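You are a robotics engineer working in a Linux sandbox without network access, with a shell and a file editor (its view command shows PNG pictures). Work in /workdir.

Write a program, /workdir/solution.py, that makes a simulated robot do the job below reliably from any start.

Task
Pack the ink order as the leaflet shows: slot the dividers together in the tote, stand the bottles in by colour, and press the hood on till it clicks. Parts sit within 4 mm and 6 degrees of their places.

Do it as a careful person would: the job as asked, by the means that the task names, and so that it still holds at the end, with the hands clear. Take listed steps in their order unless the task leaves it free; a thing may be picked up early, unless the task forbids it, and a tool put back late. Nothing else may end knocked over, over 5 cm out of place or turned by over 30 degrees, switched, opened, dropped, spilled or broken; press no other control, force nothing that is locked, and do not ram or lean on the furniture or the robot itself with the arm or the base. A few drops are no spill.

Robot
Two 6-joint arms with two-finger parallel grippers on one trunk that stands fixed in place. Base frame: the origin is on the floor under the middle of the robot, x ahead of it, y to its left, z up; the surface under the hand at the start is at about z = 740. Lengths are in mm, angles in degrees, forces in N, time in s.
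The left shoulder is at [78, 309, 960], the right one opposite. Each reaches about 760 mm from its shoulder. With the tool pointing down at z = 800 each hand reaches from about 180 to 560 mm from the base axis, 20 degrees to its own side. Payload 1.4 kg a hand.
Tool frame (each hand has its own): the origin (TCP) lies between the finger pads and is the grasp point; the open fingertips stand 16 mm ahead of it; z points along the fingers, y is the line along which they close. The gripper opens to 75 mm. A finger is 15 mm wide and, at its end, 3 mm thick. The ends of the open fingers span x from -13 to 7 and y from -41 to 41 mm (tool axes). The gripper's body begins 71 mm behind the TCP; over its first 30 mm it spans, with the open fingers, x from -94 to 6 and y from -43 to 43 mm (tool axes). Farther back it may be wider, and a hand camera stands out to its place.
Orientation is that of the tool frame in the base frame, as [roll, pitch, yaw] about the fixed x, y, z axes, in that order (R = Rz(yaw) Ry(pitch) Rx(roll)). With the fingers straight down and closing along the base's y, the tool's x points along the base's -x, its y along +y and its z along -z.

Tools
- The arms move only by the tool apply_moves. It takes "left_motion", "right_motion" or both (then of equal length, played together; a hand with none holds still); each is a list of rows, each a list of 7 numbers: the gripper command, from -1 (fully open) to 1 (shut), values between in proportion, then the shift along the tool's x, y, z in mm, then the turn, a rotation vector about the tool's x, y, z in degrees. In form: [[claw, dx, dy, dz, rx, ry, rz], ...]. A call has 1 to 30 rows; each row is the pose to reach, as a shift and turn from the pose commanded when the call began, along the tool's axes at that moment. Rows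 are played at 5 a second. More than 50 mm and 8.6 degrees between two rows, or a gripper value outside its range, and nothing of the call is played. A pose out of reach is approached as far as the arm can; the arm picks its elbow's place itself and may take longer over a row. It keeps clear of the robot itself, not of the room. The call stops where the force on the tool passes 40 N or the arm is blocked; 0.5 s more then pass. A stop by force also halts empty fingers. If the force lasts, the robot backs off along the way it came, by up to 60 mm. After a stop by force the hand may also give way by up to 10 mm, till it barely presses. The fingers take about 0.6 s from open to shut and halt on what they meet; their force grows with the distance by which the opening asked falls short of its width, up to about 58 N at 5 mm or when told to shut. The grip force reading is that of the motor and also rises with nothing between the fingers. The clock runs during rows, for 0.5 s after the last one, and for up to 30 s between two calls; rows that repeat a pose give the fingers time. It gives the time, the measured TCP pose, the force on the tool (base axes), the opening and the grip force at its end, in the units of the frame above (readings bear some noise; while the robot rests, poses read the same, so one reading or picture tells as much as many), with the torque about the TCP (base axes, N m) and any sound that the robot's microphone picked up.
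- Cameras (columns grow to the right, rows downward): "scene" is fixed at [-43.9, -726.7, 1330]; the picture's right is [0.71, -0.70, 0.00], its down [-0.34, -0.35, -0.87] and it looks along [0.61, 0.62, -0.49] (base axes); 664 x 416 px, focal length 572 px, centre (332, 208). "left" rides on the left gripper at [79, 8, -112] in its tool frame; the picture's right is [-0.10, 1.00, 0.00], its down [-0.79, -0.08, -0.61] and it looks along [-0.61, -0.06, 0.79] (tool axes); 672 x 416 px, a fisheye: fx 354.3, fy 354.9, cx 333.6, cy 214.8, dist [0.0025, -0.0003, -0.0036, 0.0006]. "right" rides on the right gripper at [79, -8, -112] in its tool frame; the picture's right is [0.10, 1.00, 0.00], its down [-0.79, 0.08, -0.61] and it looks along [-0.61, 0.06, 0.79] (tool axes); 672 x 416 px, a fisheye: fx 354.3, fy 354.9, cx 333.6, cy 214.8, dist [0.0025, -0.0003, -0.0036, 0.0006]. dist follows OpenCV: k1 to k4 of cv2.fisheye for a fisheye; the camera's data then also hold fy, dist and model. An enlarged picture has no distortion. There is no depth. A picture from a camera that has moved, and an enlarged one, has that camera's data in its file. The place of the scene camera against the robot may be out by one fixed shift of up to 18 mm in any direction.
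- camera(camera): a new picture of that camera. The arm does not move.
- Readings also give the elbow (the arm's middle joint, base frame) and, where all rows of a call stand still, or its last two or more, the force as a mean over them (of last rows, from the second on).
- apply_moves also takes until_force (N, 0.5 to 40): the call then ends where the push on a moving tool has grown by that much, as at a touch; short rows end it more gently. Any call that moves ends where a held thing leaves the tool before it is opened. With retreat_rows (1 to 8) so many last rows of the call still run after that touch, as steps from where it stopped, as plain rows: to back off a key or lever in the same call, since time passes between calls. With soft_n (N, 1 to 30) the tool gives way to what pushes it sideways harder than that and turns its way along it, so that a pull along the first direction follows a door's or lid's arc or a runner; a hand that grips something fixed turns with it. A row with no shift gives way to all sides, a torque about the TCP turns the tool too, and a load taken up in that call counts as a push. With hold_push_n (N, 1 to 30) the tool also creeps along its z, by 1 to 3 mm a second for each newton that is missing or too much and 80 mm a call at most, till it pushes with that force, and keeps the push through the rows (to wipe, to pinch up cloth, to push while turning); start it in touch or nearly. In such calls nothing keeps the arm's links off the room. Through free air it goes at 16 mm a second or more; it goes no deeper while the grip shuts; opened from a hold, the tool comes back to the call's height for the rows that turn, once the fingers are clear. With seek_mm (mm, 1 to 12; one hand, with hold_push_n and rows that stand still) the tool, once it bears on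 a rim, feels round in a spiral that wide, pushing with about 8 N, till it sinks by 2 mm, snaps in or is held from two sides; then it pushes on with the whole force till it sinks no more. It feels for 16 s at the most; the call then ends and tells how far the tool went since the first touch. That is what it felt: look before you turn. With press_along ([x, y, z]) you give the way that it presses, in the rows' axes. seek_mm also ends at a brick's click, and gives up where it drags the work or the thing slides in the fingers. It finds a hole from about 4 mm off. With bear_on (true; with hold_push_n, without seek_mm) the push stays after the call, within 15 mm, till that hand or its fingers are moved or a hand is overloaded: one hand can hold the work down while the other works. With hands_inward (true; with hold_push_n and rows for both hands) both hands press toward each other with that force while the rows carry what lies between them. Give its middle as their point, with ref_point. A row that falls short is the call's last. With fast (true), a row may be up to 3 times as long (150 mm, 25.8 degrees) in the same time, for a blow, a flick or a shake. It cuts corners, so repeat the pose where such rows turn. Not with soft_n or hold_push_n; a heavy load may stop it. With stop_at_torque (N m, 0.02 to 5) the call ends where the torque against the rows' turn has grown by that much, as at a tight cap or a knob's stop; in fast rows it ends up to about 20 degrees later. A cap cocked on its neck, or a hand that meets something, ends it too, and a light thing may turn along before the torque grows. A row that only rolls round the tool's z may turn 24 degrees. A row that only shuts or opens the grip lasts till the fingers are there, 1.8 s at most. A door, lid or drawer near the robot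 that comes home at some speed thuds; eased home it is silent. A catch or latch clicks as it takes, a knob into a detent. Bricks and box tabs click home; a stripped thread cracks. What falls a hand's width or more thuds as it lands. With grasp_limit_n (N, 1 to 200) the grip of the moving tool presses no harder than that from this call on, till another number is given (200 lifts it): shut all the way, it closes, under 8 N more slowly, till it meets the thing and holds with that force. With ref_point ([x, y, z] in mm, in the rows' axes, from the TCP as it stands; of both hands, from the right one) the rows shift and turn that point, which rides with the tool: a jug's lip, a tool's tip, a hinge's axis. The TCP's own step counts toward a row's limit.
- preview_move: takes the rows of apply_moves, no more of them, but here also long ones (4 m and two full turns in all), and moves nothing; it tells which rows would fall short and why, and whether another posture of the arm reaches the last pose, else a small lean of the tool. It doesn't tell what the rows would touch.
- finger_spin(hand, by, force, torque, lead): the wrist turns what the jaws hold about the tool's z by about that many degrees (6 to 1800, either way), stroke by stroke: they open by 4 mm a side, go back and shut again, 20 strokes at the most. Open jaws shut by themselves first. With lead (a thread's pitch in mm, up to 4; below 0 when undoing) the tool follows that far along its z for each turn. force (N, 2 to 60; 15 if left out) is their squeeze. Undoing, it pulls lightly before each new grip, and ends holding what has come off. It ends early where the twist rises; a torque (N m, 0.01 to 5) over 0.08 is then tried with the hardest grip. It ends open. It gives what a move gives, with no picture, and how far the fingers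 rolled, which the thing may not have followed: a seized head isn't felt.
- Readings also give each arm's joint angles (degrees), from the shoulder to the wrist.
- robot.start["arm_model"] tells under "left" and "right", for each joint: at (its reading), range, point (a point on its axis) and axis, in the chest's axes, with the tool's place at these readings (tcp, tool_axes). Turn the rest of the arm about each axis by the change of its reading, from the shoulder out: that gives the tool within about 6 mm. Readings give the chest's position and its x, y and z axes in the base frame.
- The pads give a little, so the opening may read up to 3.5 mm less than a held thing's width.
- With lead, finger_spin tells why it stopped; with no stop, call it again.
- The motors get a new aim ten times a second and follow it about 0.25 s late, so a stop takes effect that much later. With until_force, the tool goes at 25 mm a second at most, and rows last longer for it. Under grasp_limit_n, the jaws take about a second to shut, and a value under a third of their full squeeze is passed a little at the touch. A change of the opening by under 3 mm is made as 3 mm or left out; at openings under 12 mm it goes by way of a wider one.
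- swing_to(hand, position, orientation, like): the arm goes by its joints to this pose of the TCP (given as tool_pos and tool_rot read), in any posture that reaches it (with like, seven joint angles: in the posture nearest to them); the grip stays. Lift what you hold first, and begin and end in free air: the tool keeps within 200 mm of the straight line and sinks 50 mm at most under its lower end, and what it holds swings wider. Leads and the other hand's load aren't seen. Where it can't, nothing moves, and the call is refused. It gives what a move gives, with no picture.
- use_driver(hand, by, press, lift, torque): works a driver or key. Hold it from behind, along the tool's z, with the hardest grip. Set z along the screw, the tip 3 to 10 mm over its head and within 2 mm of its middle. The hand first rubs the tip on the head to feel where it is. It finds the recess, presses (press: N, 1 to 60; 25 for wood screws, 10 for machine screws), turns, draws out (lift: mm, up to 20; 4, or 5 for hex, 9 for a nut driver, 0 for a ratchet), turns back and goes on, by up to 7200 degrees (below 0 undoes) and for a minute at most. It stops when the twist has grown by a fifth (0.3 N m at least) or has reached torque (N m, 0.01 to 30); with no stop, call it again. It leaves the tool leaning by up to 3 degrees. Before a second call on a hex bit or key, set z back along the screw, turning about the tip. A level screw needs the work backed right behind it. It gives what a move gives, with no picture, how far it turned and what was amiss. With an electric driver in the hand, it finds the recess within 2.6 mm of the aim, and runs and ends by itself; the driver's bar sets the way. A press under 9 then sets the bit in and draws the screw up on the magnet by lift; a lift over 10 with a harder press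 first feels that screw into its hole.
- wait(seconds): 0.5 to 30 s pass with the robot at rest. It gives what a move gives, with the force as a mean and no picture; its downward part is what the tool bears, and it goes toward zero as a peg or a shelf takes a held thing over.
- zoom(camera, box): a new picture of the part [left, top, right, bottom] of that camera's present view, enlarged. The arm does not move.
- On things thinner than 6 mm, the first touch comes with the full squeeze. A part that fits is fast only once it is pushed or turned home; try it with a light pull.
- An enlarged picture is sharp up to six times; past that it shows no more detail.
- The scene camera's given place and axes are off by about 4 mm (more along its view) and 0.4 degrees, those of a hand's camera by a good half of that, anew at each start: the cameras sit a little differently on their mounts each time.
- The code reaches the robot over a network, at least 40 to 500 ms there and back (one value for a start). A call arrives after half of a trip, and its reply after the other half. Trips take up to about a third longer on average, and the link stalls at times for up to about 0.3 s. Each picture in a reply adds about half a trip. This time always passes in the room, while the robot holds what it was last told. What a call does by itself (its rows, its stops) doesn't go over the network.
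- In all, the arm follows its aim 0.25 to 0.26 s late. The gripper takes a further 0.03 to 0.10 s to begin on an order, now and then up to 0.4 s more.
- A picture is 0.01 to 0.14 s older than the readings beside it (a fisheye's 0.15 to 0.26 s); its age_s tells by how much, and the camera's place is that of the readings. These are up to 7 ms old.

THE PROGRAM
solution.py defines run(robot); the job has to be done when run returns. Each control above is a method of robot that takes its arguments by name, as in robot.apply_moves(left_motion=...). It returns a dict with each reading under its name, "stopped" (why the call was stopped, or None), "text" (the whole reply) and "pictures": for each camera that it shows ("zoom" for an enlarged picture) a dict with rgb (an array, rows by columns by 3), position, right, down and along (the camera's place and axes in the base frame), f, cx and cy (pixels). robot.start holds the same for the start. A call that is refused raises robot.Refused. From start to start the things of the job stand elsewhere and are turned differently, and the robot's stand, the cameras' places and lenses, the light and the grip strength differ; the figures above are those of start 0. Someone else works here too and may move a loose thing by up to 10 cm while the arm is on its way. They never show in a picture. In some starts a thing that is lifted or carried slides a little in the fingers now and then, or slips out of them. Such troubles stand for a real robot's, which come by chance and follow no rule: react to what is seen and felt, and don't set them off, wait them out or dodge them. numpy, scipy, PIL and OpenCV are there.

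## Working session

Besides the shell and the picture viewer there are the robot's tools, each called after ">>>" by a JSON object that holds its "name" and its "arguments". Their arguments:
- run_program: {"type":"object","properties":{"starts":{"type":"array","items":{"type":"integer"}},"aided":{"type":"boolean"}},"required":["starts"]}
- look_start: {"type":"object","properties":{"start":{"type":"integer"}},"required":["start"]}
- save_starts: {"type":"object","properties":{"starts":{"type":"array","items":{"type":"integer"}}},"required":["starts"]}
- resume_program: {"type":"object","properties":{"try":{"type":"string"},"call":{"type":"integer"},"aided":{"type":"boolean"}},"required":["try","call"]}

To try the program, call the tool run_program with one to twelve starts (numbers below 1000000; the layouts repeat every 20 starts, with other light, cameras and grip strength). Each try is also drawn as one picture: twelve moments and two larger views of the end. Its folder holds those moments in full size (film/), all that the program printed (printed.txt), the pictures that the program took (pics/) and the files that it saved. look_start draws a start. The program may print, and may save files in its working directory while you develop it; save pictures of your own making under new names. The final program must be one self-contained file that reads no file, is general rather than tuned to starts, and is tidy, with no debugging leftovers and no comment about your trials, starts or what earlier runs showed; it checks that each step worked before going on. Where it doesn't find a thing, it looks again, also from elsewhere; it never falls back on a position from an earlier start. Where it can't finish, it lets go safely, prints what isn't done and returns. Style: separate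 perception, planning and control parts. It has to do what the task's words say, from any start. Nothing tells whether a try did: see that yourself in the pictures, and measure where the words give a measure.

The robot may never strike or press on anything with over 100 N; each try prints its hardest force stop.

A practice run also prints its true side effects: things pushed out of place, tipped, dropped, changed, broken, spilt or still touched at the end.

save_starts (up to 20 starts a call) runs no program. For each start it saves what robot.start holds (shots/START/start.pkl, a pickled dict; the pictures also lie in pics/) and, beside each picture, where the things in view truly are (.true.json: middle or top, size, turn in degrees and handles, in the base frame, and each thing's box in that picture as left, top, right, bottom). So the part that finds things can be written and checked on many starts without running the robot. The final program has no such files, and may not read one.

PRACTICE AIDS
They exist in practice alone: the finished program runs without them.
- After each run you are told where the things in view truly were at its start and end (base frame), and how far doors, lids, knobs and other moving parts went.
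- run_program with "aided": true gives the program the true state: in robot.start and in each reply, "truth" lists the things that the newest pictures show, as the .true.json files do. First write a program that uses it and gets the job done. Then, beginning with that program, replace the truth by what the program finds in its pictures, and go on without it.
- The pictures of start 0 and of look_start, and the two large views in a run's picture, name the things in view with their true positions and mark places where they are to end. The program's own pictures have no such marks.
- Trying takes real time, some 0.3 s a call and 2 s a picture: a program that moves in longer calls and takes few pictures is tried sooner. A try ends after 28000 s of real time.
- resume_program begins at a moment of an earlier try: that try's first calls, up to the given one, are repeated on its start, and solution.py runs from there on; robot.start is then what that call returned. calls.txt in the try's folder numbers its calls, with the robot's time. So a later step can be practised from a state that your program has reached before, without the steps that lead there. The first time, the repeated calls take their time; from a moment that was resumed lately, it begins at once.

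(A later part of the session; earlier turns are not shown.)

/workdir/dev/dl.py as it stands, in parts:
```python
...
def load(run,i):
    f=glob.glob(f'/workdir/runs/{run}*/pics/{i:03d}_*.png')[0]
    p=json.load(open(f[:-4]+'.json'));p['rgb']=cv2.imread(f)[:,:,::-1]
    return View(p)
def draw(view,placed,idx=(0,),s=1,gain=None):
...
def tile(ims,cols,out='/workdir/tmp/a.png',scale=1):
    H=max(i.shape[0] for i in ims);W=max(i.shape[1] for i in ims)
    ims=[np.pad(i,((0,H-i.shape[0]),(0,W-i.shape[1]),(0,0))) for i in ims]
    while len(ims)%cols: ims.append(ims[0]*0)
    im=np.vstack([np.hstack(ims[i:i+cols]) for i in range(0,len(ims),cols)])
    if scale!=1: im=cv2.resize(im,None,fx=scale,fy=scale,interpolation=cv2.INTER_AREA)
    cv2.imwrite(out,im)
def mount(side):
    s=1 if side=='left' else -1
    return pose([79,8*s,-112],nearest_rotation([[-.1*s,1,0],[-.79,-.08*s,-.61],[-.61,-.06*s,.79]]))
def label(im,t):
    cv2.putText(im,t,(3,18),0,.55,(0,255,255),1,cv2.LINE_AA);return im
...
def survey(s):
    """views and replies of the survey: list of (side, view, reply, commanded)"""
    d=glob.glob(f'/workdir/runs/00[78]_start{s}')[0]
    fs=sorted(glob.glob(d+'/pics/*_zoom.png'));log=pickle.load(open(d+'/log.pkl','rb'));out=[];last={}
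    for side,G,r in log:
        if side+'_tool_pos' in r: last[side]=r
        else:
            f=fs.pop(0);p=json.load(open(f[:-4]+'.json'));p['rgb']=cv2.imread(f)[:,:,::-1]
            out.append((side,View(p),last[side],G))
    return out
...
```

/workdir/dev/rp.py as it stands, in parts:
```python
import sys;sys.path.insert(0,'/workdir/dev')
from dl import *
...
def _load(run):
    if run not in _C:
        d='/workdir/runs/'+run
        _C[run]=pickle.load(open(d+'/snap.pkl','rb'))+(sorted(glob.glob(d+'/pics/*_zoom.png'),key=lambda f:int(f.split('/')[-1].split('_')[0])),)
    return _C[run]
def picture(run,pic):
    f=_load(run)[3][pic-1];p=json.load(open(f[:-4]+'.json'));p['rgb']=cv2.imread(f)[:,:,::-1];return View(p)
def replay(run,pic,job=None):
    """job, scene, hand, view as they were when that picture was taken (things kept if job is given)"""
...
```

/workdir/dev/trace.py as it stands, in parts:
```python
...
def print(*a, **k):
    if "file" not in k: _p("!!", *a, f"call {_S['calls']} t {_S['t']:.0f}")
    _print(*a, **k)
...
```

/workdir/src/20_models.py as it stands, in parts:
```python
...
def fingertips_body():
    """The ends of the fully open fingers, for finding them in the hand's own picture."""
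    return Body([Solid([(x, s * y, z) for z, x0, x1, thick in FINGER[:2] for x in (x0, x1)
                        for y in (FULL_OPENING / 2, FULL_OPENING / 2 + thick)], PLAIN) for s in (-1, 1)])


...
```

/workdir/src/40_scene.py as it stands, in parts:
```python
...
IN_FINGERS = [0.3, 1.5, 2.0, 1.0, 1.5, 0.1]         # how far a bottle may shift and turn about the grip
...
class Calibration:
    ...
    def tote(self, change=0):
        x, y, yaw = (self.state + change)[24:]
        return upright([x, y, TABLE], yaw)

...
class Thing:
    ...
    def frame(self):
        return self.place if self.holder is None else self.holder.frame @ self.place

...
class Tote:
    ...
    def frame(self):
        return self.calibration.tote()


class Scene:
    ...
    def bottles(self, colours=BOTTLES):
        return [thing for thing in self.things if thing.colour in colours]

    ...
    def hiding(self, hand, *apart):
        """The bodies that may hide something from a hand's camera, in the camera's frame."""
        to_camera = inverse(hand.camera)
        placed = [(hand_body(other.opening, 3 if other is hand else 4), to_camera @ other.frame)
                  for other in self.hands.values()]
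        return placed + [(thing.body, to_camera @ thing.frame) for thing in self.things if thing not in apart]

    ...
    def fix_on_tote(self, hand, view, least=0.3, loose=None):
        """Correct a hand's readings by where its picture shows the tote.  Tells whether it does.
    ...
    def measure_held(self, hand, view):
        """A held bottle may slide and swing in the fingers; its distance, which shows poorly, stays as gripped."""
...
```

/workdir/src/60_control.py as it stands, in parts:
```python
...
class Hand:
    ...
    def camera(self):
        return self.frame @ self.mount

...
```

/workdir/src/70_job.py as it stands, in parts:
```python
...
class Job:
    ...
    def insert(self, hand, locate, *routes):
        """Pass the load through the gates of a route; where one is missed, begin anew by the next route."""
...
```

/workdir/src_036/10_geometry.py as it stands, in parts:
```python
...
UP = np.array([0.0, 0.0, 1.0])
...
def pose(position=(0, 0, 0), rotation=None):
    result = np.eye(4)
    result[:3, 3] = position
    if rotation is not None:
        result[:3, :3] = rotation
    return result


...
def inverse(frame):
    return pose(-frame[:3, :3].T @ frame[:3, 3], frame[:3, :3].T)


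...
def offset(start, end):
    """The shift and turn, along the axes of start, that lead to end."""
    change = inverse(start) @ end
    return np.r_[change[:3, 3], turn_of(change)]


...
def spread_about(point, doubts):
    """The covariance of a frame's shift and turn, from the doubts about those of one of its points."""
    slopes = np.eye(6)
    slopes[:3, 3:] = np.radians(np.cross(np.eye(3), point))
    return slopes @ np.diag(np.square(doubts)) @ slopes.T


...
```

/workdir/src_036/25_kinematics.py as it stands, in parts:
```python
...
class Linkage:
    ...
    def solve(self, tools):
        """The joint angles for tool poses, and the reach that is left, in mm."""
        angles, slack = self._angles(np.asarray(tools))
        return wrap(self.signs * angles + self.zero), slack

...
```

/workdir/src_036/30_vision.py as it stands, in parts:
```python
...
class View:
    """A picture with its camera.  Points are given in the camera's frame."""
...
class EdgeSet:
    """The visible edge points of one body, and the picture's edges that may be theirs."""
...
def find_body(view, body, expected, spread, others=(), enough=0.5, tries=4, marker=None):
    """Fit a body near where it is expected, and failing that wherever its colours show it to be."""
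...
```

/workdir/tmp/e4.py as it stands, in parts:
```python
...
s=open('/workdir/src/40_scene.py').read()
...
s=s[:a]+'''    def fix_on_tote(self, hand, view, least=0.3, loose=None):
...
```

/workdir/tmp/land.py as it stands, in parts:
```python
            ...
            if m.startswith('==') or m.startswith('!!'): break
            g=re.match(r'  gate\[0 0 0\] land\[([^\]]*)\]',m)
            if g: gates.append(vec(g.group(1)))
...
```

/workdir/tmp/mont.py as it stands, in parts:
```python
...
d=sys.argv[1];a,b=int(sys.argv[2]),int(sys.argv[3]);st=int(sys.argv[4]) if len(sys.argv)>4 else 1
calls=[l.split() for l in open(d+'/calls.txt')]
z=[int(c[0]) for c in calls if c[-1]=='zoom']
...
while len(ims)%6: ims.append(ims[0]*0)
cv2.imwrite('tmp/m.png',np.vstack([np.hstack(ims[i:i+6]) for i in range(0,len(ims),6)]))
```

```bash
cd /workdir && export OMP_NUM_THREADS=1 && cat dev/dl.py; cat > tmp/r242.py <<'EOF'
import sys;sys.path.insert(0,'/workdir/dev')
from rp import *
import rp
np.set_printoptions(precision=1,suppress=True,linewidth=200)
job,sc,hand,view=replay('039_start242',95)
hand.gripped=hand.load.place.copy()
d='runs/038_start242'
calls=[l.split() for l in open(d+'/calls.txt')]
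z=[int(c[0]) for c in calls if c[-1]=='zoom']
files=sorted(glob.glob(d+'/pics/*_zoom.png'),key=lambda f:int(f.split('/')[-1].split('_')[0]))
g0=hand.gripped.copy();ims=[]
for c,f in zip(z,files):
    if not 209<=c<=301: continue
    p=json.load(open(f[:-4]+'.json'));p['rgb']=cv2.imread(f)[:,:,::-1];v=View(p)
    hand.read=v.camera@inverse(hand.stated_mount);hand.joints=hand.linkage.solve(hand.read)[0]
    ok=sc.fix_on_tote(hand,v)
    b=hand.load;spread=spread_about(inverse(hand.gripped)[:3,3],IN_FINGERS)
    fits=[find_body(v,b.body,inverse(hand.mount)@hand.gripped@pose(-s*UP),spread,sc.hiding(hand,b),tries=1) for s in (0,5,10)]
    wide=find_body(v,b.body,inverse(hand.mount)@g0,spread_about(inverse(g0)[:3,3],[1,2,5,2,7,.1]),sc.hiding(hand,b),tries=3)
    sc.measure_held(hand,v)
    print(c,ok,'in tote',(inverse(sc.tote.frame)@b.frame)[:3,3],'vs grip',offset(g0,b.place),[round(x.support,2) for x in fits],'wide %.2f'%wide.support,offset(g0,hand.mount@wide.frame),flush=True)
    if c in (209,211,219,229,257,261,283,293):
        im=np.clip(255*(v.rgb[:,:,::-1]/np.percentile(v.rgb,98))**.7,0,255).astype(np.uint8).copy()
        for fr,col in ((inverse(hand.mount)@b.place,(0,0,255)),(wide.frame,(0,255,0))):
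            e=EdgeSet(v,[(b.body,fr),*sc.hiding(hand,b)],0,1.5,3.0)
            for q in e.pixels: cv2.circle(im,tuple(int(round(x)) for x in q*8),5,col,-1,cv2.LINE_AA,3)
        h,w=im.shape[:2];im=cv2.resize(im[int(h*.42):int(h*.92),int(w*.35):int(w*.67)],None,fx=2,fy=2,interpolation=cv2.INTER_CUBIC);cv2.putText(im,str(c),(3,20),0,.7,(0,255,255),2);ims.append(im)
cv2.imwrite('tmp/m.png',np.vstack([np.hstack(ims[i:i+4]) for i in range(0,len(ims),4)]))
EOF
python tmp/r242.py
```

```text
import glob,json,pickle,sys,time
for _f in sorted(glob.glob('/workdir/src/[0-9]*.py')):
    exec(compile(open(_f).read(),_f,'exec'),globals())
np.set_printoptions(precision=2,suppress=True,linewidth=170)
def load(run,i):
    f=glob.glob(f'/workdir/runs/{run}*/pics/{i:03d}_*.png')[0]
    p=json.load(open(f[:-4]+'.json'));p['rgb']=cv2.imread(f)[:,:,::-1]
    return View(p)
def draw(view,placed,idx=(0,),s=1,gain=None):
    im=view.rgb[:,:,::-1]
    im=np.clip(255*(im/np.percentile(im,98))**0.8,0,255).astype(np.uint8)
    im=cv2.resize(im,None,fx=s,fy=s,interpolation=cv2.INTER_CUBIC)
    for i in idx:
        e=EdgeSet(view,placed,i,1.5,3.0); sup=e.support(e.moved(placed[i][1]))
        for p,q in zip(e.pixels,sup):
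            cv2.circle(im,tuple(int(round(x)) for x in ((p+.5)*s-.5)*8),int(8*(1 if s==1 else 1.3)),(0,255,0) if q>.25 else (0,0,255),-1,cv2.LINE_AA,3)
    return im
def tile(ims,cols,out='/workdir/tmp/a.png',scale=1):
    H=max(i.shape[0] for i in ims);W=max(i.shape[1] for i in ims)
    ims=[np.pad(i,((0,H-i.shape[0]),(0,W-i.shape[1]),(0,0))) for i in ims]
    while len(ims)%cols: ims.append(ims[0]*0)
    im=np.vstack([np.hstack(ims[i:i+cols]) for i in range(0,len(ims),cols)])
    if scale!=1: im=cv2.resize(im,None,fx=scale,fy=scale,interpolation=cv2.INTER_AREA)
    cv2.imwrite(out,im)
def mount(side):
    s=1 if side=='left' else -1
    return pose([79,8*s,-112],nearest_rotation([[-.1*s,1,0],[-.79,-.08*s,-.61],[-.61,-.06*s,.79]]))
def label(im,t):
    cv2.putText(im,t,(3,18),0,.55,(0,255,255),1,cv2.LINE_AA);return im
def calibrate(make,P,fixed,groups,iters=6,verbose=True):
    """groups: list of [views, frame, others]; refines P and frames"""
    keys=[k for k in P if k not in fixed]
    for it in range(iters):
        B=make(**P);Bs=[make(**{**P,k:P[k]+.001}) for k in keys]
        n=len(keys)+6*len(groups);H=np.eye(n)*1e-2;g=np.zeros(n)
        for gi,(vs,T,oth) in enumerate(groups):
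            eye=inverse(T)[:3,3];O=B.outline(eye,2.0001)[0]
            if isinstance(B,RoundBody):
                from scipy.spatial import cKDTree
                dO=[]
                for b in Bs:
                    o=b.outline(eye,2.0001)[0];d=o[cKDTree(o).query(O)[1]]-O;d[np.linalg.norm(d,axis=1)>.01]=0;dO.append(d*1000)
            else:
                corners=lambda b:np.vstack([s.corners for s in b.solids]);C=corners(B);E=[];o=0
                for s in B.solids:
                    for e in s.edges: E.append([o+np.argmin(np.abs(s.corners-p).sum(1)) for p in e])
                    o+=len(s.corners)
                E=np.array(E);A=C[E[:,0]];D=C[E[:,1]]-A;dC=[(corners(b)-C)*1000 for b in Bs]
            for v in vs:
                e=EdgeSet(v,[(B,T),*oth],0,3.5 if it<iters/2 else 1.2,2.0001)
                if len(e.points)<10: continue
                gaps,w=e.pull(T,1.5 if it<iters/3 else .6 if it<iters*2/3 else .25);now=e.moved(T);p0=e.points.copy()
                if isinstance(B,RoundBody):
                    j=cKDTree(O).query(p0)[1];dP=[d[j] for d in dO]
                else:
                    lam=np.clip(((p0[:,None]-A)*D).sum(2)/(D*D).sum(1),0,1);d=np.linalg.norm(A+lam[...,None]*D-p0[:,None],axis=2);j=d.argmin(1);l=lam[np.arange(len(j)),j][:,None]
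                    dP=[(1-l)*d[E[j,0]]+l*d[E[j,1]] for d in dC]
                J=np.zeros((n,len(gaps)))
                for ki in range(len(keys)):
                    e.points=p0+.01*dP[ki];J[ki]=(e.moved(T)-now)/.01
                e.points=p0
                J[len(keys)+6*gi:len(keys)+6*gi+6]=np.array([e.moved(nudge(T,.01*x))-now for x in np.eye(6)])/.01
                H+=(J*w)@J.T;g+=J@(w*gaps)
        x=np.linalg.solve(H+np.diag([.5]*len(keys)+[0]*6*len(groups)),g)
        for k,d in zip(keys,x): P[k]+=d
        for i,G in enumerate(groups): G[1]=nudge(G[1],x[len(keys)+6*i:len(keys)+6*i+6])
        if verbose and it>=iters-2: print({k:round(float(v),2) for k,v in P.items()})
    return P
def multi(view,body,T,spread,oth=(),n=12,reach=10,seed=0):
    rng=np.random.default_rng(seed)
    fs=[fit_body(view,body,T,spread,oth,reach,start=nudge(T,rng.normal(size=6)*np.array(spread)*(.7 if i else 0))) for i in range(n)]
    return max(fs,key=lambda f:f.support*min(1,f.points/max(g.points for g in fs)*1.3))
def survey(s):
    """views and replies of the survey: list of (side, view, reply, commanded)"""
    d=glob.glob(f'/workdir/runs/00[78]_start{s}')[0]
    fs=sorted(glob.glob(d+'/pics/*_zoom.png'));log=pickle.load(open(d+'/log.pkl','rb'));out=[];last={}
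    for side,G,r in log:
        if side+'_tool_pos' in r: last[side]=r
        else:
            f=fs.pop(0);p=json.load(open(f[:-4]+'.json'));p['rgb']=cv2.imread(f)[:,:,::-1]
            out.append((side,View(p),last[side],G))
    return out
def start_of(s): return pickle.load(open(f'/workdir/shots/{s}/start.pkl','rb'))
def bgr(v): return np.ascontiguousarray(v.rgb[:,:,::-1]).astype(np.uint8)
def rp(r,side): return pose(r[side+'_tool_pos'],Rotation.from_euler('xyz',r[side+'_tool_rot'],degrees=True).as_matrix())
def plot(series,w=900,h=170,marks=True):
    """series: list of panels; a panel is (title,[(x,y),...])"""
    ims=[];cols=[(0,0,220),(0,150,0),(220,0,0),(0,150,200),(180,0,180),(90,90,90)]
    for title,cs in series:
        im=np.full((h,w,3),255,np.uint8);X=np.concatenate([np.asarray(c[0],float) for c in cs]);Y=np.concatenate([np.asarray(c[1],float) for c in cs])
        f=lambda x,y:np.c_[45+(np.asarray(x)-X.min())/(np.ptp(X)+1e-9)*(w-55),h-14-(np.asarray(y)-Y.min())/(np.ptp(Y)+1e-9)*(h-28)].astype(np.int32)
        for y in np.linspace(Y.min(),Y.max(),5):
            p=f([X.min(),X.max()],[y,y]);cv2.line(im,tuple(p[0]),tuple(p[1]),(225,225,225));cv2.putText(im,'%.2f'%y,(0,p[0,1]+4),0,.38,(0,0,0))
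        for c,col in zip(cs,cols*9):
            p=f(*c[:2])
            if len(c)<3: cv2.polylines(im,[p],False,col,1,cv2.LINE_AA)
            if marks:
                for q in p: cv2.circle(im,tuple(q),2,col,-1)
        cv2.putText(im,f'{title}  x {X.min():.1f}..{X.max():.1f}',(50,11),0,.42,(0,0,0));ims.append(im)
    return np.vstack(ims)
209 True in tote [  2.5  26.1 126.8] vs grip [ 1.3 -1.6  0.9 -0.4 -0.7  0. ] [0.4, 0.33, 0.33] wide 0.64 [ 9.5  0.4  2.1  0.8 -4.1  0. ]
211 True in tote [-2.1 27.  87.3] vs grip [ 0.7  1.6  1.7  1.1 -0.4  0. ] [0.41, 0.32, 0.33] wide 0.67 [ 9.3  0.3  2.2  0.6 -3.9  0. ]
213 True in tote [ 0.  27.5 86.6] vs grip [ 0.6  1.3  1.6  1.  -0.3  0. ] [0.41, 0.28, 0.33] wide 0.63 [ 9.2  0.2  2.4  0.5 -4.   0. ]
215 True in tote [-0.6 26.1 84.9] vs grip [ 1.1  1.5  1.6  1.1 -0.6  0. ] [0.42, 0.39, 0.34] wide 0.65 [ 9.4  0.3  1.9  0.7 -3.8  0. ]
217 True in tote [ 6.1 32.1 87.6] vs grip [ 8.2 -0.   3.9  0.  -4.7 -0. ] [0.58, 0.39, 0.32] wide 0.59 [ 8.2  0.1  3.4  0.3 -4.   0. ]
219 True in tote [ 7.5 32.7 87. ] vs grip [ 6.7 -0.2  5.  -0.3 -4.  -0. ] [0.57, 0.41, 0.32] wide 0.63 [ 9.2  0.2  2.6  0.6 -4.3  0. ]
221 True in tote [ 4.6 32.9 88.6] vs grip [ 7.   0.   4.8  0.1 -4.   0. ] [0.56, 0.41, 0.32] wide 0.65 [ 9.3  0.3  2.   0.7 -3.8  0. ]
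223 True in tote [ 4.7 31.2 86.7] vs grip [ 7.1  0.   4.8  0.2 -4.1 -0. ] [0.55, 0.4, 0.29] wide 0.62 [ 8.9  0.2  2.7  0.5 -3.9  0. ]
225 True in tote [ 5.1 31.9 86.8] vs grip [ 6.8 -0.   5.   0.1 -4.1 -0. ] [0.56, 0.4, 0.37] wide 0.64 [ 9.2  0.2  2.2  0.6 -3.8  0. ]
227 True in tote [ 6.8 33.4 86.6] vs grip [ 6.9 -0.1  5.   0.2 -4.  -0. ] [0.55, 0.4, 0.29] wide 0.64 [ 9.3  0.2  2.2  0.7 -4.1  0. ]
229 True in tote [11.1 36.6 85.7] vs grip [ 8.   0.2  4.1  0.8 -4.6  0. ] [0.58, 0.39, 0.32] wide 0.63 [ 9.1  0.3  2.7  0.8 -4.2  0. ]
231 True in tote [11.3 36.6 85.9] vs grip [ 8.   0.2  4.1  0.7 -4.6  0. ] [0.56, 0.42, 0.32] wide 0.61 [ 8.7  0.3  2.9  0.7 -4.   0. ]
233 True in tote [13.9 38.  85.8] vs grip [ 7.9  0.2  4.2  0.9 -4.6  0. ] [0.57, 0.4, 0.3] wide 0.64 [ 9.3  0.4  2.4  0.8 -4.1  0. ]
235 True in tote [14.5 38.4 85.5] vs grip [ 8.5  0.2  3.7  0.6 -4.8  0. ] [0.56, 0.38, 0.32] wide 0.63 [ 9.2  0.3  2.3  0.6 -4.   0. ]
237 True in tote [14.5 37.8 86.2] vs grip [ 8.1  0.2  4.1  0.9 -4.6  0. ] [0.6, 0.39, 0.29] wide 0.63 [ 8.9  0.3  2.8  0.7 -4.1  0. ]
239 True in tote [14.7 38.  85.9] vs grip [ 8.4  0.2  3.9  0.8 -4.8  0. ] [0.58, 0.39, 0.31] wide 0.63 [ 9.2  0.3  2.5  0.7 -4.1  0. ]
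241 True in tote [15.  38.1 85.9] vs grip [ 8.5  0.2  3.8  0.7 -4.9  0. ] [0.57, 0.4, 0.32] wide 0.63 [ 9.3  0.3  2.5  0.7 -4.2  0. ]
243 True in tote [14.5 37.2 86.5] vs grip [ 7.5  0.1  4.4  0.5 -4.3  0. ] [0.57, 0.4, 0.31] wide 0.62 [ 8.9  0.3  2.7  0.8 -4.   0. ]
245 True in tote [14.8 37.5 86.3] vs grip [ 7.8  0.2  4.3  0.7 -4.5  0. ] [0.58, 0.41, 0.35] wide 0.62 [ 9.2  0.4  2.6  0.9 -4.2  0. ]
247 True in tote [14.6 37.5 86.3] vs grip [ 7.9  0.2  4.2  0.8 -4.5  0. ] [0.57, 0.41, 0.31] wide 0.63 [ 9.1  0.3  2.5  0.7 -4.   0. ]
249 True in tote [14.9 37.6 86.3] vs grip [ 8.   0.2  4.1  0.6 -4.6  0. ] [0.57, 0.38, 0.3] wide 0.63 [ 9.1  0.3  2.6  0.8 -4.2  0. ]
251 True in tote [14.6 37.1 86.7] vs grip [ 7.4  0.1  4.5  0.6 -4.2  0. ] [0.57, 0.39, 0.31] wide 0.64 [ 9.4  0.3  2.   0.7 -3.8  0. ]
253 True in tote [14.8 37.4 86.6] vs grip [ 7.7  0.2  4.4  0.7 -4.4  0. ] [0.58, 0.39, 0.31] wide 0.64 [ 9.2  0.3  2.1  0.7 -3.8  0. ]
255 True in tote [15.6 37.9 86.6] vs grip [ 7.6  0.2  4.4  0.9 -4.4  0. ] [0.58, 0.41, 0.32] wide 0.63 [ 9.1  0.3  2.4  0.8 -4.   0. ]
257 True in tote [19.2 40.5 86.4] vs grip [ 7.6  0.3  4.4  0.9 -4.4  0. ] [0.58, 0.42, 0.3] wide 0.65 [ 9.4  0.4  2.2  0.7 -4.   0. ]
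259 True in tote [11.6 31.7 94.4] vs grip [ 7.7  0.2  4.4  0.8 -4.4  0. ] [0.56, 0.36, 0.32] wide 0.64 [ 9.2  0.4  2.3  0.8 -4.   0. ]
261 True in tote [ 2.3 27.3 85.6] vs grip [ 7.3  0.   4.5  0.2 -4.2  0. ] [0.59, 0.39, 0.33] wide 0.67 [ 9.2  0.2  2.2  0.7 -3.9  0. ]
263 True in tote [ 6.6 31.2 88.5] vs grip [ 8.   0.1  4.1  0.3 -4.6 -0. ] [0.54, 0.39, 0.31] wide 0.65 [ 9.2  0.3  2.4  0.7 -4.   0. ]
265 True in tote [ 6.9 30.1 88.4] vs grip [ 7.6  0.2  4.4  0.8 -4.4  0. ] [0.57, 0.41, 0.32] wide 0.64 [ 9.4  0.3  2.3  0.7 -4.1  0. ]
267 True in tote [ 6.7 33.  87.9] vs grip [ 8.8  0.1  3.6  0.4 -5.   0. ] [0.56, 0.39, 0.31] wide 0.64 [ 9.5  0.3  1.8  0.8 -3.8  0. ]
269 True in tote [ 8.9 36.  89.3] vs grip [ 8.7  0.2  3.7  0.8 -5.   0. ] [0.6, 0.41, 0.31] wide 0.65 [ 9.3  0.3  2.5  0.8 -4.2  0. ]
271 True in tote [ 7.9 34.8 91.1] vs grip [ 7.2  0.1  4.6  0.4 -4.1 -0. ] [0.56, 0.36, 0.3] wide 0.64 [ 9.2  0.3  2.   0.7 -3.7  0. ]
273 True in tote [ 9.1 35.8 85.7] vs grip [ 7.8  0.1  4.2  0.8 -4.5  0. ] [0.57, 0.39, 0.3] wide 0.65 [ 9.2  0.2  2.3  0.6 -4.   0. ]
275 True in tote [11.6 37.3 86. ] vs grip [ 7.4  0.1  4.5  0.7 -4.3  0. ] [0.57, 0.38, 0.27] wide 0.65 [ 9.4  0.2  2.1  0.6 -3.9  0. ]
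277 True in tote [14.5 39.2 85.8] vs grip [ 7.9  0.1  4.2  0.6 -4.6  0. ] [0.58, 0.36, 0.31] wide 0.64 [ 9.1  0.3  2.6  0.7 -4.1 -0. ]
279 True in tote [16.9 40.5 86.5] vs grip [ 7.2  0.2  4.7  1.  -4.2  0. ] [0.57, 0.41, 0.33] wide 0.65 [ 9.4  0.2  2.1  0.7 -4.   0. ]
281 True in tote [21.6 43.7 85.9] vs grip [ 7.3  0.1  4.6  0.2 -4.3 -0. ] [0.54, 0.37, 0.29] wide 0.63 [ 9.4  0.3  2.4  0.8 -4.1  0. ]
283 True in tote [23.7 44.4 86. ] vs grip [ 7.8  0.2  4.3  0.8 -4.5  0. ] [0.55, 0.37, 0.33] wide 0.64 [ 9.4  0.3  2.2  0.8 -4.1  0. ]
285 True in tote [29.9 49.4 86. ] vs grip [ 2.6  0.9  4.5  1.  -1.4  0. ] [0.55, 0.54, 0.37] wide 0.61 [ 4.5  0.9  2.3  1.2 -1.2  0. ]
287 True in tote [30.1 49.3 86.4] vs grip [ 2.5  0.8  4.6  0.9 -1.4  0. ] [0.56, 0.54, 0.42] wide 0.62 [ 4.4  0.9  2.   1.1 -0.8  0. ]
289 True in tote [31.2 50.3 85.7] vs grip [-1.6  1.   4.8  1.5  1.1  0. ] [0.55, 0.49, 0.49] wide 0.60 [-1.   1.1  3.6  1.5  1.8  0. ]
291 True in tote [39.6 58.1 85.2] vs grip [0.2 0.8 3.5 0.9 0.  0. ] [0.52, 0.49, 0.38] wide 0.58 [0.2 0.8 2.5 1.  1.1 0. ]
293 True in tote [50.4 66.7 80.4] vs grip [ 0.3 -1.1 -1.  -1.  -0.2 -0. ] [0.49, 0.5, 0.5] wide 0.50 [-0.5 -1.1 -0.5 -1.   0.2 -0. ]
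295 True in tote [72.2 82.3 64.3] vs grip [-3.  -0.9  1.2 -0.2  1.7 -0. ] [0.48, 0.46, 0.32] wide 0.49 [-3.9 -0.9  1.6 -0.1  2.2 -0. ]
297 True in tote [58.2 76.2 57.1] vs grip [ 0.2 -1.5  0.6 -0.9 -0.1 -0. ] [0.49, 0.35, 0.35] wide 0.51 [ 0.1 -2.   0.8 -1.5 -0.3 -0. ]
299 True in tote [59.4 81.4 18.3] vs grip [ 0.8 -0.5 -0.2 -0.1 -0.5  0. ] [0.47, 0.28, 0.33] wide 0.44 [-2.8  0.3  1.2  0.8  1.9 -0. ]
301 True in tote [59.1 81.   8.8] vs grip [ 0.5 -0.9  0.5 -0.2 -0.3  0. ] [0.43, 0.26, 0.27] wide 0.51 [ 6.9 -0.8 -0.1 -0.1 -3.9  0. ]
```

```bash
cd /workdir && export OMP_NUM_THREADS=1 && cat > tmp/v1.py <<'EOF'
import sys;sys.path.insert(0,'/workdir/dev')
from rp import *
ims=[]
for pic in (76,77,94,95,96,97,111,112):
    job,sc,hand,v=replay('039_start242',pic)
    im=np.clip(255*(v.rgb[:,:,::-1]/np.percentile(v.rgb,90))**.6,0,255).astype(np.uint8).copy()
    b=hand.load or min(sc.bottles(),key=lambda b:np.linalg.norm(b.middle-hand.frame[:3,3]))
    e=EdgeSet(v,[(b.body,inverse(hand.camera)@b.frame),*sc.hiding(hand,b)],0,1.5,3.0)
    for q in e.pixels: cv2.circle(im,tuple(int(round(x)) for x in q*8),4,(0,0,255),-1,cv2.LINE_AA,3)
    h,w=im.shape[:2];im=cv2.resize(im[int(h*.42):int(h*.92),int(w*.35):int(w*.67)],None,fx=2,fy=2,interpolation=cv2.INTER_CUBIC);ims.append(label(im,str(pic)))
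tile(ims,4,'tmp/m.png')
EOF
python tmp/v1.py; python - <<'EOF'
import glob,re,numpy as np
np.set_printoptions(precision=2,suppress=True,linewidth=200)
def vec(s): return np.array([float(x) for x in s.split()])
R=[]
for d in sorted(glob.glob('/workdir/runs/03[679]_start*')):
    L=open(d+'/log.txt').read().splitlines()
    for i,l in enumerate(L):
        if l.startswith(' plan'): plan=l
        if l.startswith('== take_bottle done') and 'raising' not in plan:
            pl=[m for m in L[i-30:i] if m.startswith('    play')][-2:]
            z=[float(re.search(r' z(-?[\d.]+)',m).group(1)) for m in pl];F=vec(re.search(r'F\[([^\]]*)\]',pl[1]).group(1));b=int(re.search(r' b(\d+)',pl[1]).group(1))
            st=vec(re.search(r'left\[([^\]]*)\]',[m for m in L[i-5:i] if 'steer' in m][-1]).group(1))
            lean=int(re.search(r'lean(\d+)',plan).group(1))
            R.append((d[-12:],z[1]-z[0],F[2],b,lean,st[:3],float(re.search(r' w([\d.]+)',pl[1]).group(1))))
dz=np.array([r[1] for r in R]);print(len(R),np.percentile(dz,[1,5,25,50,75,90,95,99]))
for r in sorted(R,key=lambda r:-r[1])[:25]: print(r)
EOF
```

```text
382 [-1.9  -1.4  -0.6  -0.2   0.    0.4   0.8   1.68]
('039_start242', 6.300000000000011, np.float64(4.0), 135, 35, array([-2.4, -0.1, -2. ]), 24.8)
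('039_start242', 4.199999999999989, np.float64(4.0), 126, 40, array([-1.1,  1. , -0. ]), 25.2)
('039_start242', 4.099999999999994, np.float64(3.0), 56, 33, array([0.4, 0.5, 0.6]), 24.8)
('039_start242', 2.0, np.float64(-0.0), 69, 33, array([-0.5,  0.7,  2. ]), 25.2)
('037_start214', 1.5999999999999943, np.float64(3.0), 62, 38, array([ 2.5, -0.4,  1.9]), 24.8)
('037_start210', 1.4000000000000057, np.float64(2.0), 63, 38, array([ 2. , -0.1,  0.2]), 24.8)
('036_start216', 1.2999999999999972, np.float64(2.0), 56, 45, array([2.5, 0.4, 2.3]), 24.8)
('036_start216', 1.2999999999999972, np.float64(1.0), 57, 45, array([ 1.4, -0.8,  0.6]), 25.0)
('037_start205', 1.2999999999999972, np.float64(2.0), 70, 48, array([ 2.6, -0. ,  1.9]), 24.8)
('037_start210', 1.2999999999999972, np.float64(3.0), 75, 38, array([2.2, 1.7, 2.1]), 24.8)
('036_start209', 1.2000000000000028, np.float64(2.0), 54, 45, array([1.3, 0.1, 2.2]), 24.6)
('036_start214', 1.2000000000000028, np.float64(1.0), 76, 25, array([-1.9,  0.8, -0.7]), 24.8)
('036_start233', 1.2000000000000028, np.float64(-1.0), 43, 30, array([-0.2, -0.1, -2.6]), 25.2)
('036_start216', 1.1000000000000085, np.float64(2.0), 75, 35, array([-0.1,  0.2,  2. ]), 24.8)
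('036_start239', 1.0999999999999943, np.float64(0.0), 109, 53, array([-0.3, -0.2,  1. ]), 24.9)
('036_start217', 1.0, np.float64(2.0), 57, 25, array([ 1.4, -0.5,  2.3]), 24.8)
('036_start219', 1.0, np.float64(2.0), 109, 58, array([-1.8, -0.5,  0.6]), 24.8)
('037_start213', 1.0, np.float64(4.0), 116, 20, array([-1.7, -1. , -1.1]), 25.1)
('037_start201', 0.8000000000000114, np.float64(2.0), 77, 50, array([2.9, 0.1, 0.2]), 25.2)
('037_start203', 0.7999999999999972, np.float64(4.0), 94, 38, array([1.1, 0.9, 2. ]), 25.1)
('037_start214', 0.7999999999999972, np.float64(2.0), 76, 25, array([-0.5,  0. , -0.8]), 24.8)
('037_start205', 0.7000000000000028, np.float64(1.0), 79, 35, array([-2.1,  1.1, -0. ]), 24.8)
('037_start219', 0.7000000000000028, np.float64(1.0), 60, 50, array([ 1.7, -0.2,  1.7]), 24.8)
('037_start219', 0.7000000000000028, np.float64(1.0), 51, 55, array([2.1, 0.8, 1.8]), 24.6)
('039_start242', 0.7000000000000028, np.float64(3.0), 118, 23, array([-0.3,  2. ,  1. ]), 25.2)
```

View /workdir/tmp/m.png

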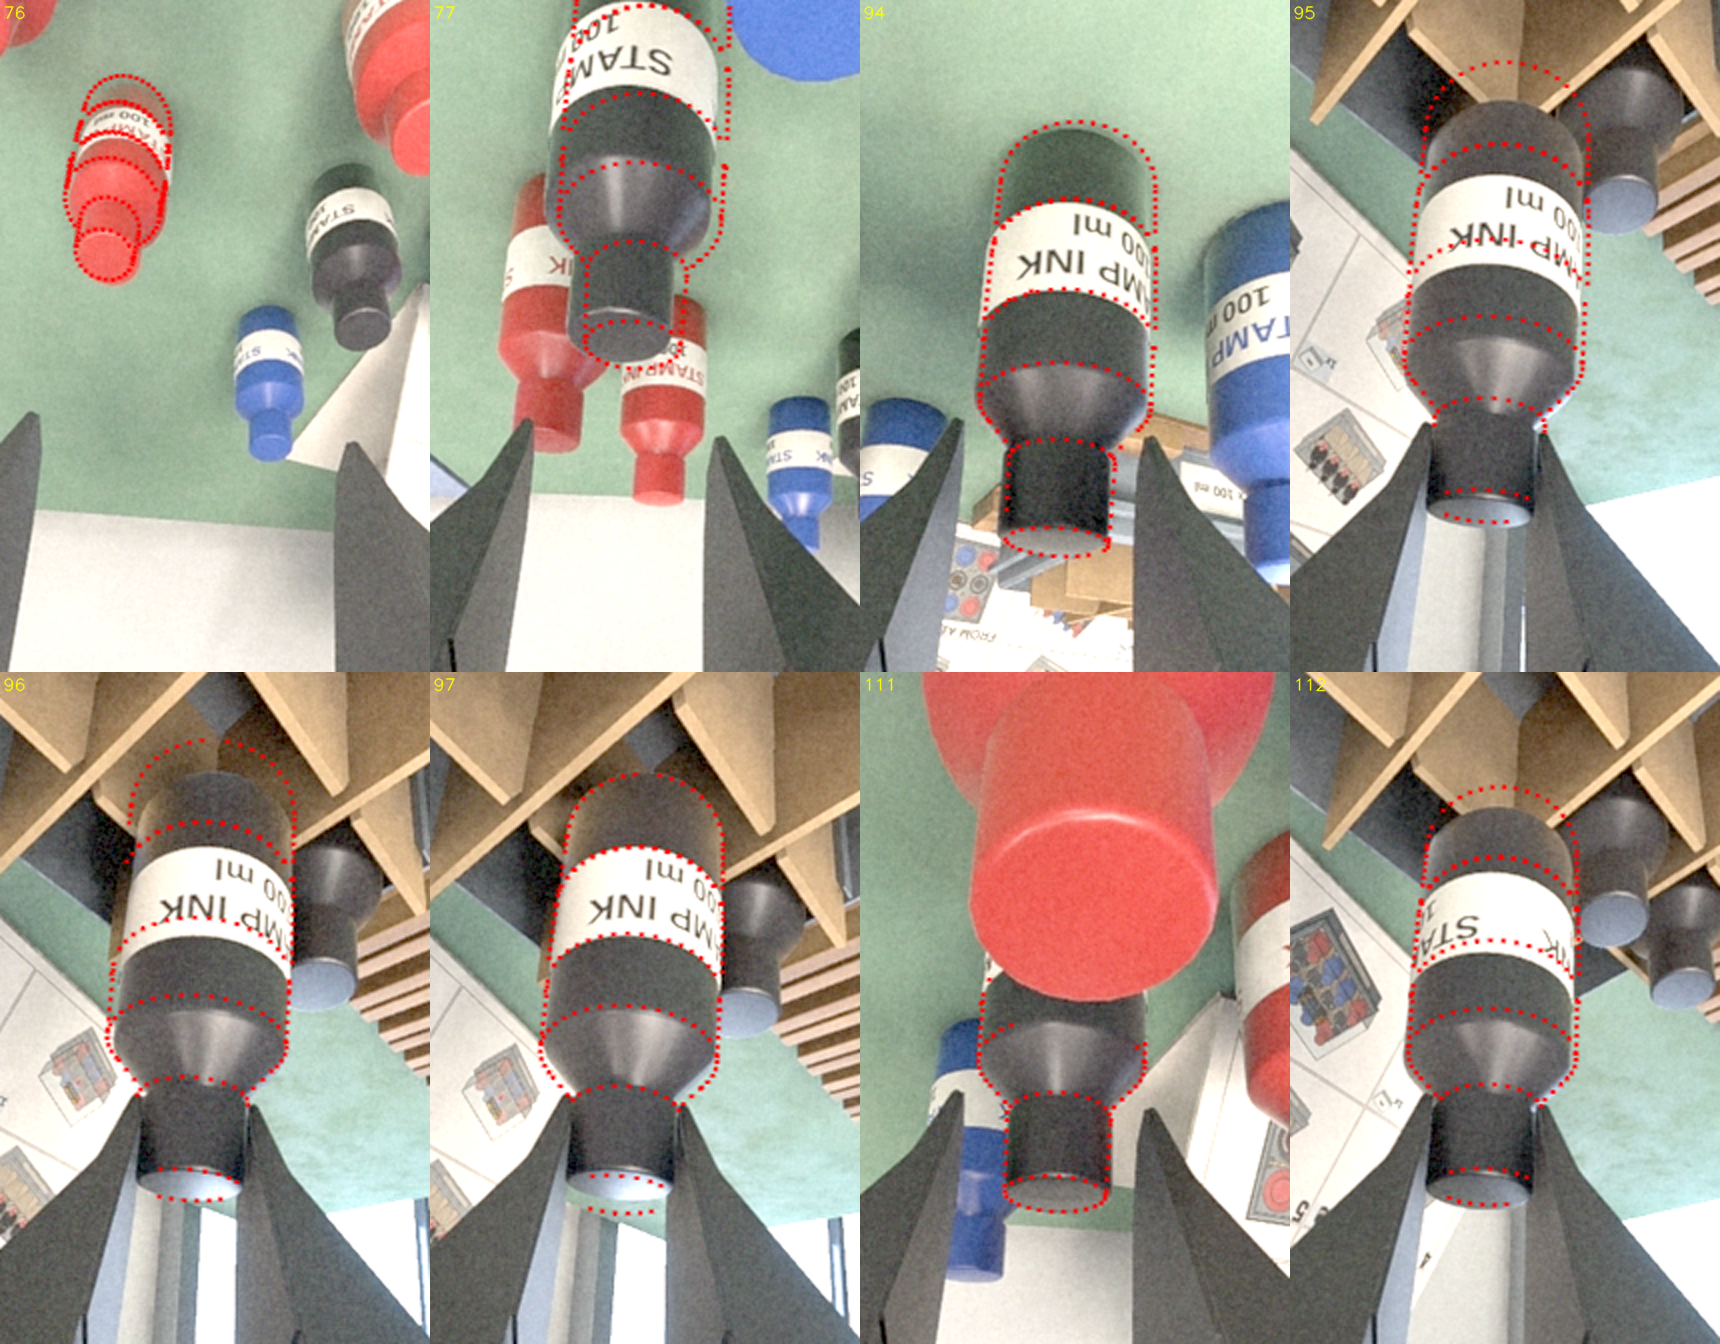

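```bash
cd /workdir && sed -n 1,45p runs/039_start242/log.txt | cut -c1-200
```

```text
== survey call 1 t 0
    play right c2 t6 n26 dq[58.77 25.82 -35.51 -9.92 -1.04 38.84] lag[0.36 0.77 -0.94 -0.13 0.05 0.36] b53 z237.3 F[-2 -1 -1] w75.1 
    look right pic1 f301
      fit tote s0.63 n1040 d[4.4 29.1 8.4 1.0 -2.4 -0.9] 1.1s
== survey_bottles call 3 t 6
    play right c4 t12 n15 dq[-26.79 -17.16 18.01 2.69 -1.01 -7.08] lag[-0.34 -0.86 0.39 0.24 -0.53 -0.36] b71 z259.7 F[1 0 -0] w75.1 
    look right pic2 f301
      fit tote s0.65 n987 d[4.4 -10.1 -2.0 -0.4 0.2 -0.1] 0.4s
      fit rack s0.64 n165 d[1.8 2.0 -1.1 0.2 -0.1 0.1] 0.0s
      fit rack s0.71 n133 d[-0.9 1.8 0.4 0.2 -0.1 0.1] 0.0s
      fit rack s0.74 n152 d[1.9 1.7 -0.4 0.2 -0.3 0.2] 0.0s
      fit rack s0.72 n157 d[2.3 -0.4 -0.8 -0.0 -0.3 0.1] 0.0s
      fit rack s0.68 n154 d[-1.5 -1.5 0.5 0.4 -0.2 -0.1] 0.0s
      fit rack s0.70 n157 d[2.7 2.2 -0.7 0.1 -0.4 0.2] 0.0s
      fit rack s0.74 n158 d[5.8 -1.6 -1.5 -0.0 -0.2 0.0] 0.0s
      fit rack s0.28 n145 d[3.4 -1.9 0.2 0.1 -0.0 -0.1] 0.0s
      fit rack s0.74 n165 d[4.1 1.1 -2.3 0.1 -0.0 0.1] 0.0s
      fit rack s0.70 n59 d[-0.9 -0.3 1.9 -0.1 0.1 -0.0] 0.0s
      fit rack s0.73 n135 d[-1.7 -1.2 0.1 0.0 -0.1 -0.2] 0.0s
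  bottles bla[586 -258] bla[371 -262] red[502 -262] red[482 -412] bla[330 -186] blu[494 -198] red[562 -374] blu[680 -283] blu[327 -344] bla[406 -377] 10
    play right c6 t16 n10 dq[0.84 20.36 -24.45 -4.30 -0.36 2.47] lag[0.37 0.84 -0.67 -0.11 -0.13 0.43] b47 z244.5 F[-3 -0 -1] w75.1 
    look right pic3 f301
      fit tote s0.64 n412 d[-0.5 3.3 -0.3 0.2 -0.1 0.3] 0.2s
      fit rack s0.72 n159 d[2.3 -0.7 -0.9 0.2 -0.3 -0.1] 0.0s
      fit rack s0.72 n148 d[2.0 -0.2 -0.3 -0.1 -0.4 0.0] 0.0s
      fit rack s0.70 n161 d[0.9 0.9 -0.7 0.3 -0.4 0.1] 0.0s
      fit rack s0.67 n143 d[1.9 2.3 1.5 0.2 -0.5 0.3] 0.0s
      fit rack s0.62 n125 d[2.9 -2.9 2.1 -0.4 -0.5 -0.1] 0.0s
      fit rack s0.74 n164 d[4.2 2.9 -2.4 0.2 -0.2 0.2] 0.0s
      fit rack s0.60 n150 d[2.5 2.7 0.8 0.3 -0.3 0.2] 0.0s
      fit rack s0.28 n55 d[-0.5 -0.5 0.3 -0.1 -0.1 -0.0] 0.0s
      fit rack s0.16 n163 d[-4.1 -0.3 -0.0 -0.2 -0.0 -0.0] 0.0s
      fit rack s0.24 n135 d[2.1 0.5 -1.0 0.0 -0.2 0.0] 0.0s
  bottles bla[371 -262] bla[330 -186] blu[327 -344] bla[406 -377] bla[586 -257] red[562 -372] red[581 -187] red[501 -262] red[482 -411] blu[680 -281] blu[494 -198] 11
    play right c8 t21 n14 dq[-17.71 -7.52 7.33 8.65 -12.37 -41.22] lag[-0.32 -0.92 0.45 0.41 -0.57 -0.65] b54 z259.6 F[2 0 0] w75.1 
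    look right pic4 f301
      fit tote s0.64 n853 d[-0.5 -4.4 -4.3 -0.2 0.5 -0.1] 0.4s
      fit rack s0.72 n163 d[1.4 0.6 0.2 0.1 -0.2 0.1] 0.0s
      fit rack s0.71 n161 d[1.2 2.9 0.3 -0.1 -0.6 0.3] 0.0s
      fit rack s0.70 n153 d[-0.4 -0.8 0.6 0.0 -0.4 -0.1] 0.0s
      fit rack s0.76 n145 d[-1.2 -0.3 0.7 -0.2 -0.2 -0.0] 0.0s
      fit rack s0.68 n145 d[1.9 0.9 1.8 -0.0 -0.2 0.1] 0.0s
      fit rack s0.62 n145 d[2.7 0.2 2.8 0.2 -0.6 0.1] 0.0s
      fit rack s0.66 n149 d[1.4 0.2 -0.7 0.0 -0.6 0.0] 0.0s
      fit rack s0.79 n164 d[2.0 1.3 0.1 -0.1 -0.2 0.1] 0.0s
```

```bash
cd /workdir && export OMP_NUM_THREADS=1 && cat > tmp/mnt.py <<'EOF'
import sys;sys.path.insert(0,'/workdir/dev')
from rp import *
import rp as _r,re
def vec(s): return np.array([float(x) for x in s.split()])
for d in sorted(glob.glob('runs/03[679]_start*')):
    run=d[5:];snaps=pickle.load(open(d+'/snap.pkl','rb'))[0]
    job,sc,hand,v=replay(run,max(snaps))
    L=open(d+'/log.txt').read().splitlines();fl=[]
    for i,l in enumerate(L):
        if l.startswith('  stands'):
            g=[m for m in L[i-14:i] if 'gate[' in m]
            if g: fl.append(vec(re.search(r'land\[([^\]]*)\]',g[-1]).group(1))[2])
    print(run,*[offset(inverse(h.stated_mount),inverse(h.mount))[:3] for h in sc.hands.values()],'floor %.1f'%np.median(fl))
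ims=[]
for run in ('039_start242','039_start262'):
    job,sc,hand,v=replay(run,2);v=picture(run,1);hand=sc.hands['right']
    for m in (hand.stated_mount,hand.mount):
        im=draw(v,[(fingertips_body(),inverse(m))],s=2);h,w=im.shape[:2];ims.append(im[int(h*.6):int(h*.95),int(w*.25):int(w*.78)])
tile(ims,2,'tmp/m.png')
EOF
python tmp/mnt.py
```

```text
036_start204 [ 0.25  0.08 -1.02] [-1.88  0.5  -2.46] floor 1.4
036_start209 [ 2.32  0.14 -0.88] [-2.19 -0.06  1.32] floor 1.1
036_start212 [ 0.24 -0.85  0.94] [ 1.05  0.15 -1.85] floor 1.8
036_start213 [ 2.46  0.09 -0.78] [ 0.65 -1.93 -1.4 ] floor 1.4
036_start214 [ 0.86  0.56 -1.75] [-0.04  2.36  1.63] floor 0.8
036_start215 [ 1.14  1.85 -0.83] [-1.8  -2.32 -0.48] floor 1.7
036_start216 [3.19 3.35 0.25] [ 1.84 -1.86 -1.79] floor 1.1
036_start217 [-0.7  -0.8  -0.25] [0.58 2.91 0.53] floor 1.8
036_start218 [ 0.43 -2.99  0.14] [-2.6   0.13  0.06] floor 0.9
036_start219 [3.09 2.78 0.41] [ 2.   -0.36  2.04] floor 1.6
036_start233 [-0.64  0.63 -2.18] [ 2.78  1.09 -0.32] floor 1.5
036_start239 [-0.79  0.05  1.55] [ 0.96 -1.79 -1.98] floor 1.2
037_start201 [0.76 0.44 1.2 ] [ 0.56 -0.96  2.04] floor 1.2
037_start203 [-1.18 -1.24  0.23] [-1.14  0.05 -1.9 ] floor 1.7
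037_start204 [ 0.23  0.09 -1.12] [-1.87  0.5  -2.42] floor 1.1
037_start205 [1.19 0.12 1.95] [1.47 0.75 0.41] floor 1.7
037_start210 [ 2.85  2.35 -2.07] [-1.44  0.07  1.51] floor 0.7
037_start213 [ 2.46  0.1  -0.73] [ 0.65 -1.93 -1.4 ] floor 1.3
037_start214 [ 0.84  0.59 -1.94] [-0.03  2.36  1.63] floor 1.0
037_start219 [3.09 2.79 0.45] [ 1.92 -0.29  2.31] floor 0.9
039_start242 [ 0.49  0.04 -0.74] [-0.13 -0.65 -0.11] floor 2.5
039_start262 [ 2.32  0.42 -0.36] [-0.49  1.23  1.09] floor 1.1
```

```bash
cd /workdir && ls && cat mk.sh && md5sum solution.py clean_038.py && wc -l src/*.py && ls runs | tail -20
```

```text
clean_038.py
dev
mk.sh
pics
runs
shots
solution.py
src
src_036
start0
tmp
#!/bin/bash
# mk.sh [extra dev files]: build solution.py
cd /workdir && cat src/[0-9]*.py "$@" > solution.py && python -c "import ast;ast.parse(open('solution.py').read())" && wc -l solution.py
a71796c8196107de91c961967576d7b9  solution.py
00ea57c21a47f46e90d050b834d3a485  clean_038.py
   263 src/10_geometry.py
   155 src/20_models.py
    63 src/25_kinematics.py
   292 src/30_vision.py
   372 src/40_scene.py
   388 src/50_planning.py
   225 src/60_control.py
   589 src/70_job.py
  2347 total
037_start204
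037_start205
037_start210
037_start213
037_start214
037_start219
038_start240
038_start241
038_start242
038_start246
038_start247
038_start248
038_start251
038_start252
038_start253
038_start254
038_start258
038_start259
039_start242
039_start262
```

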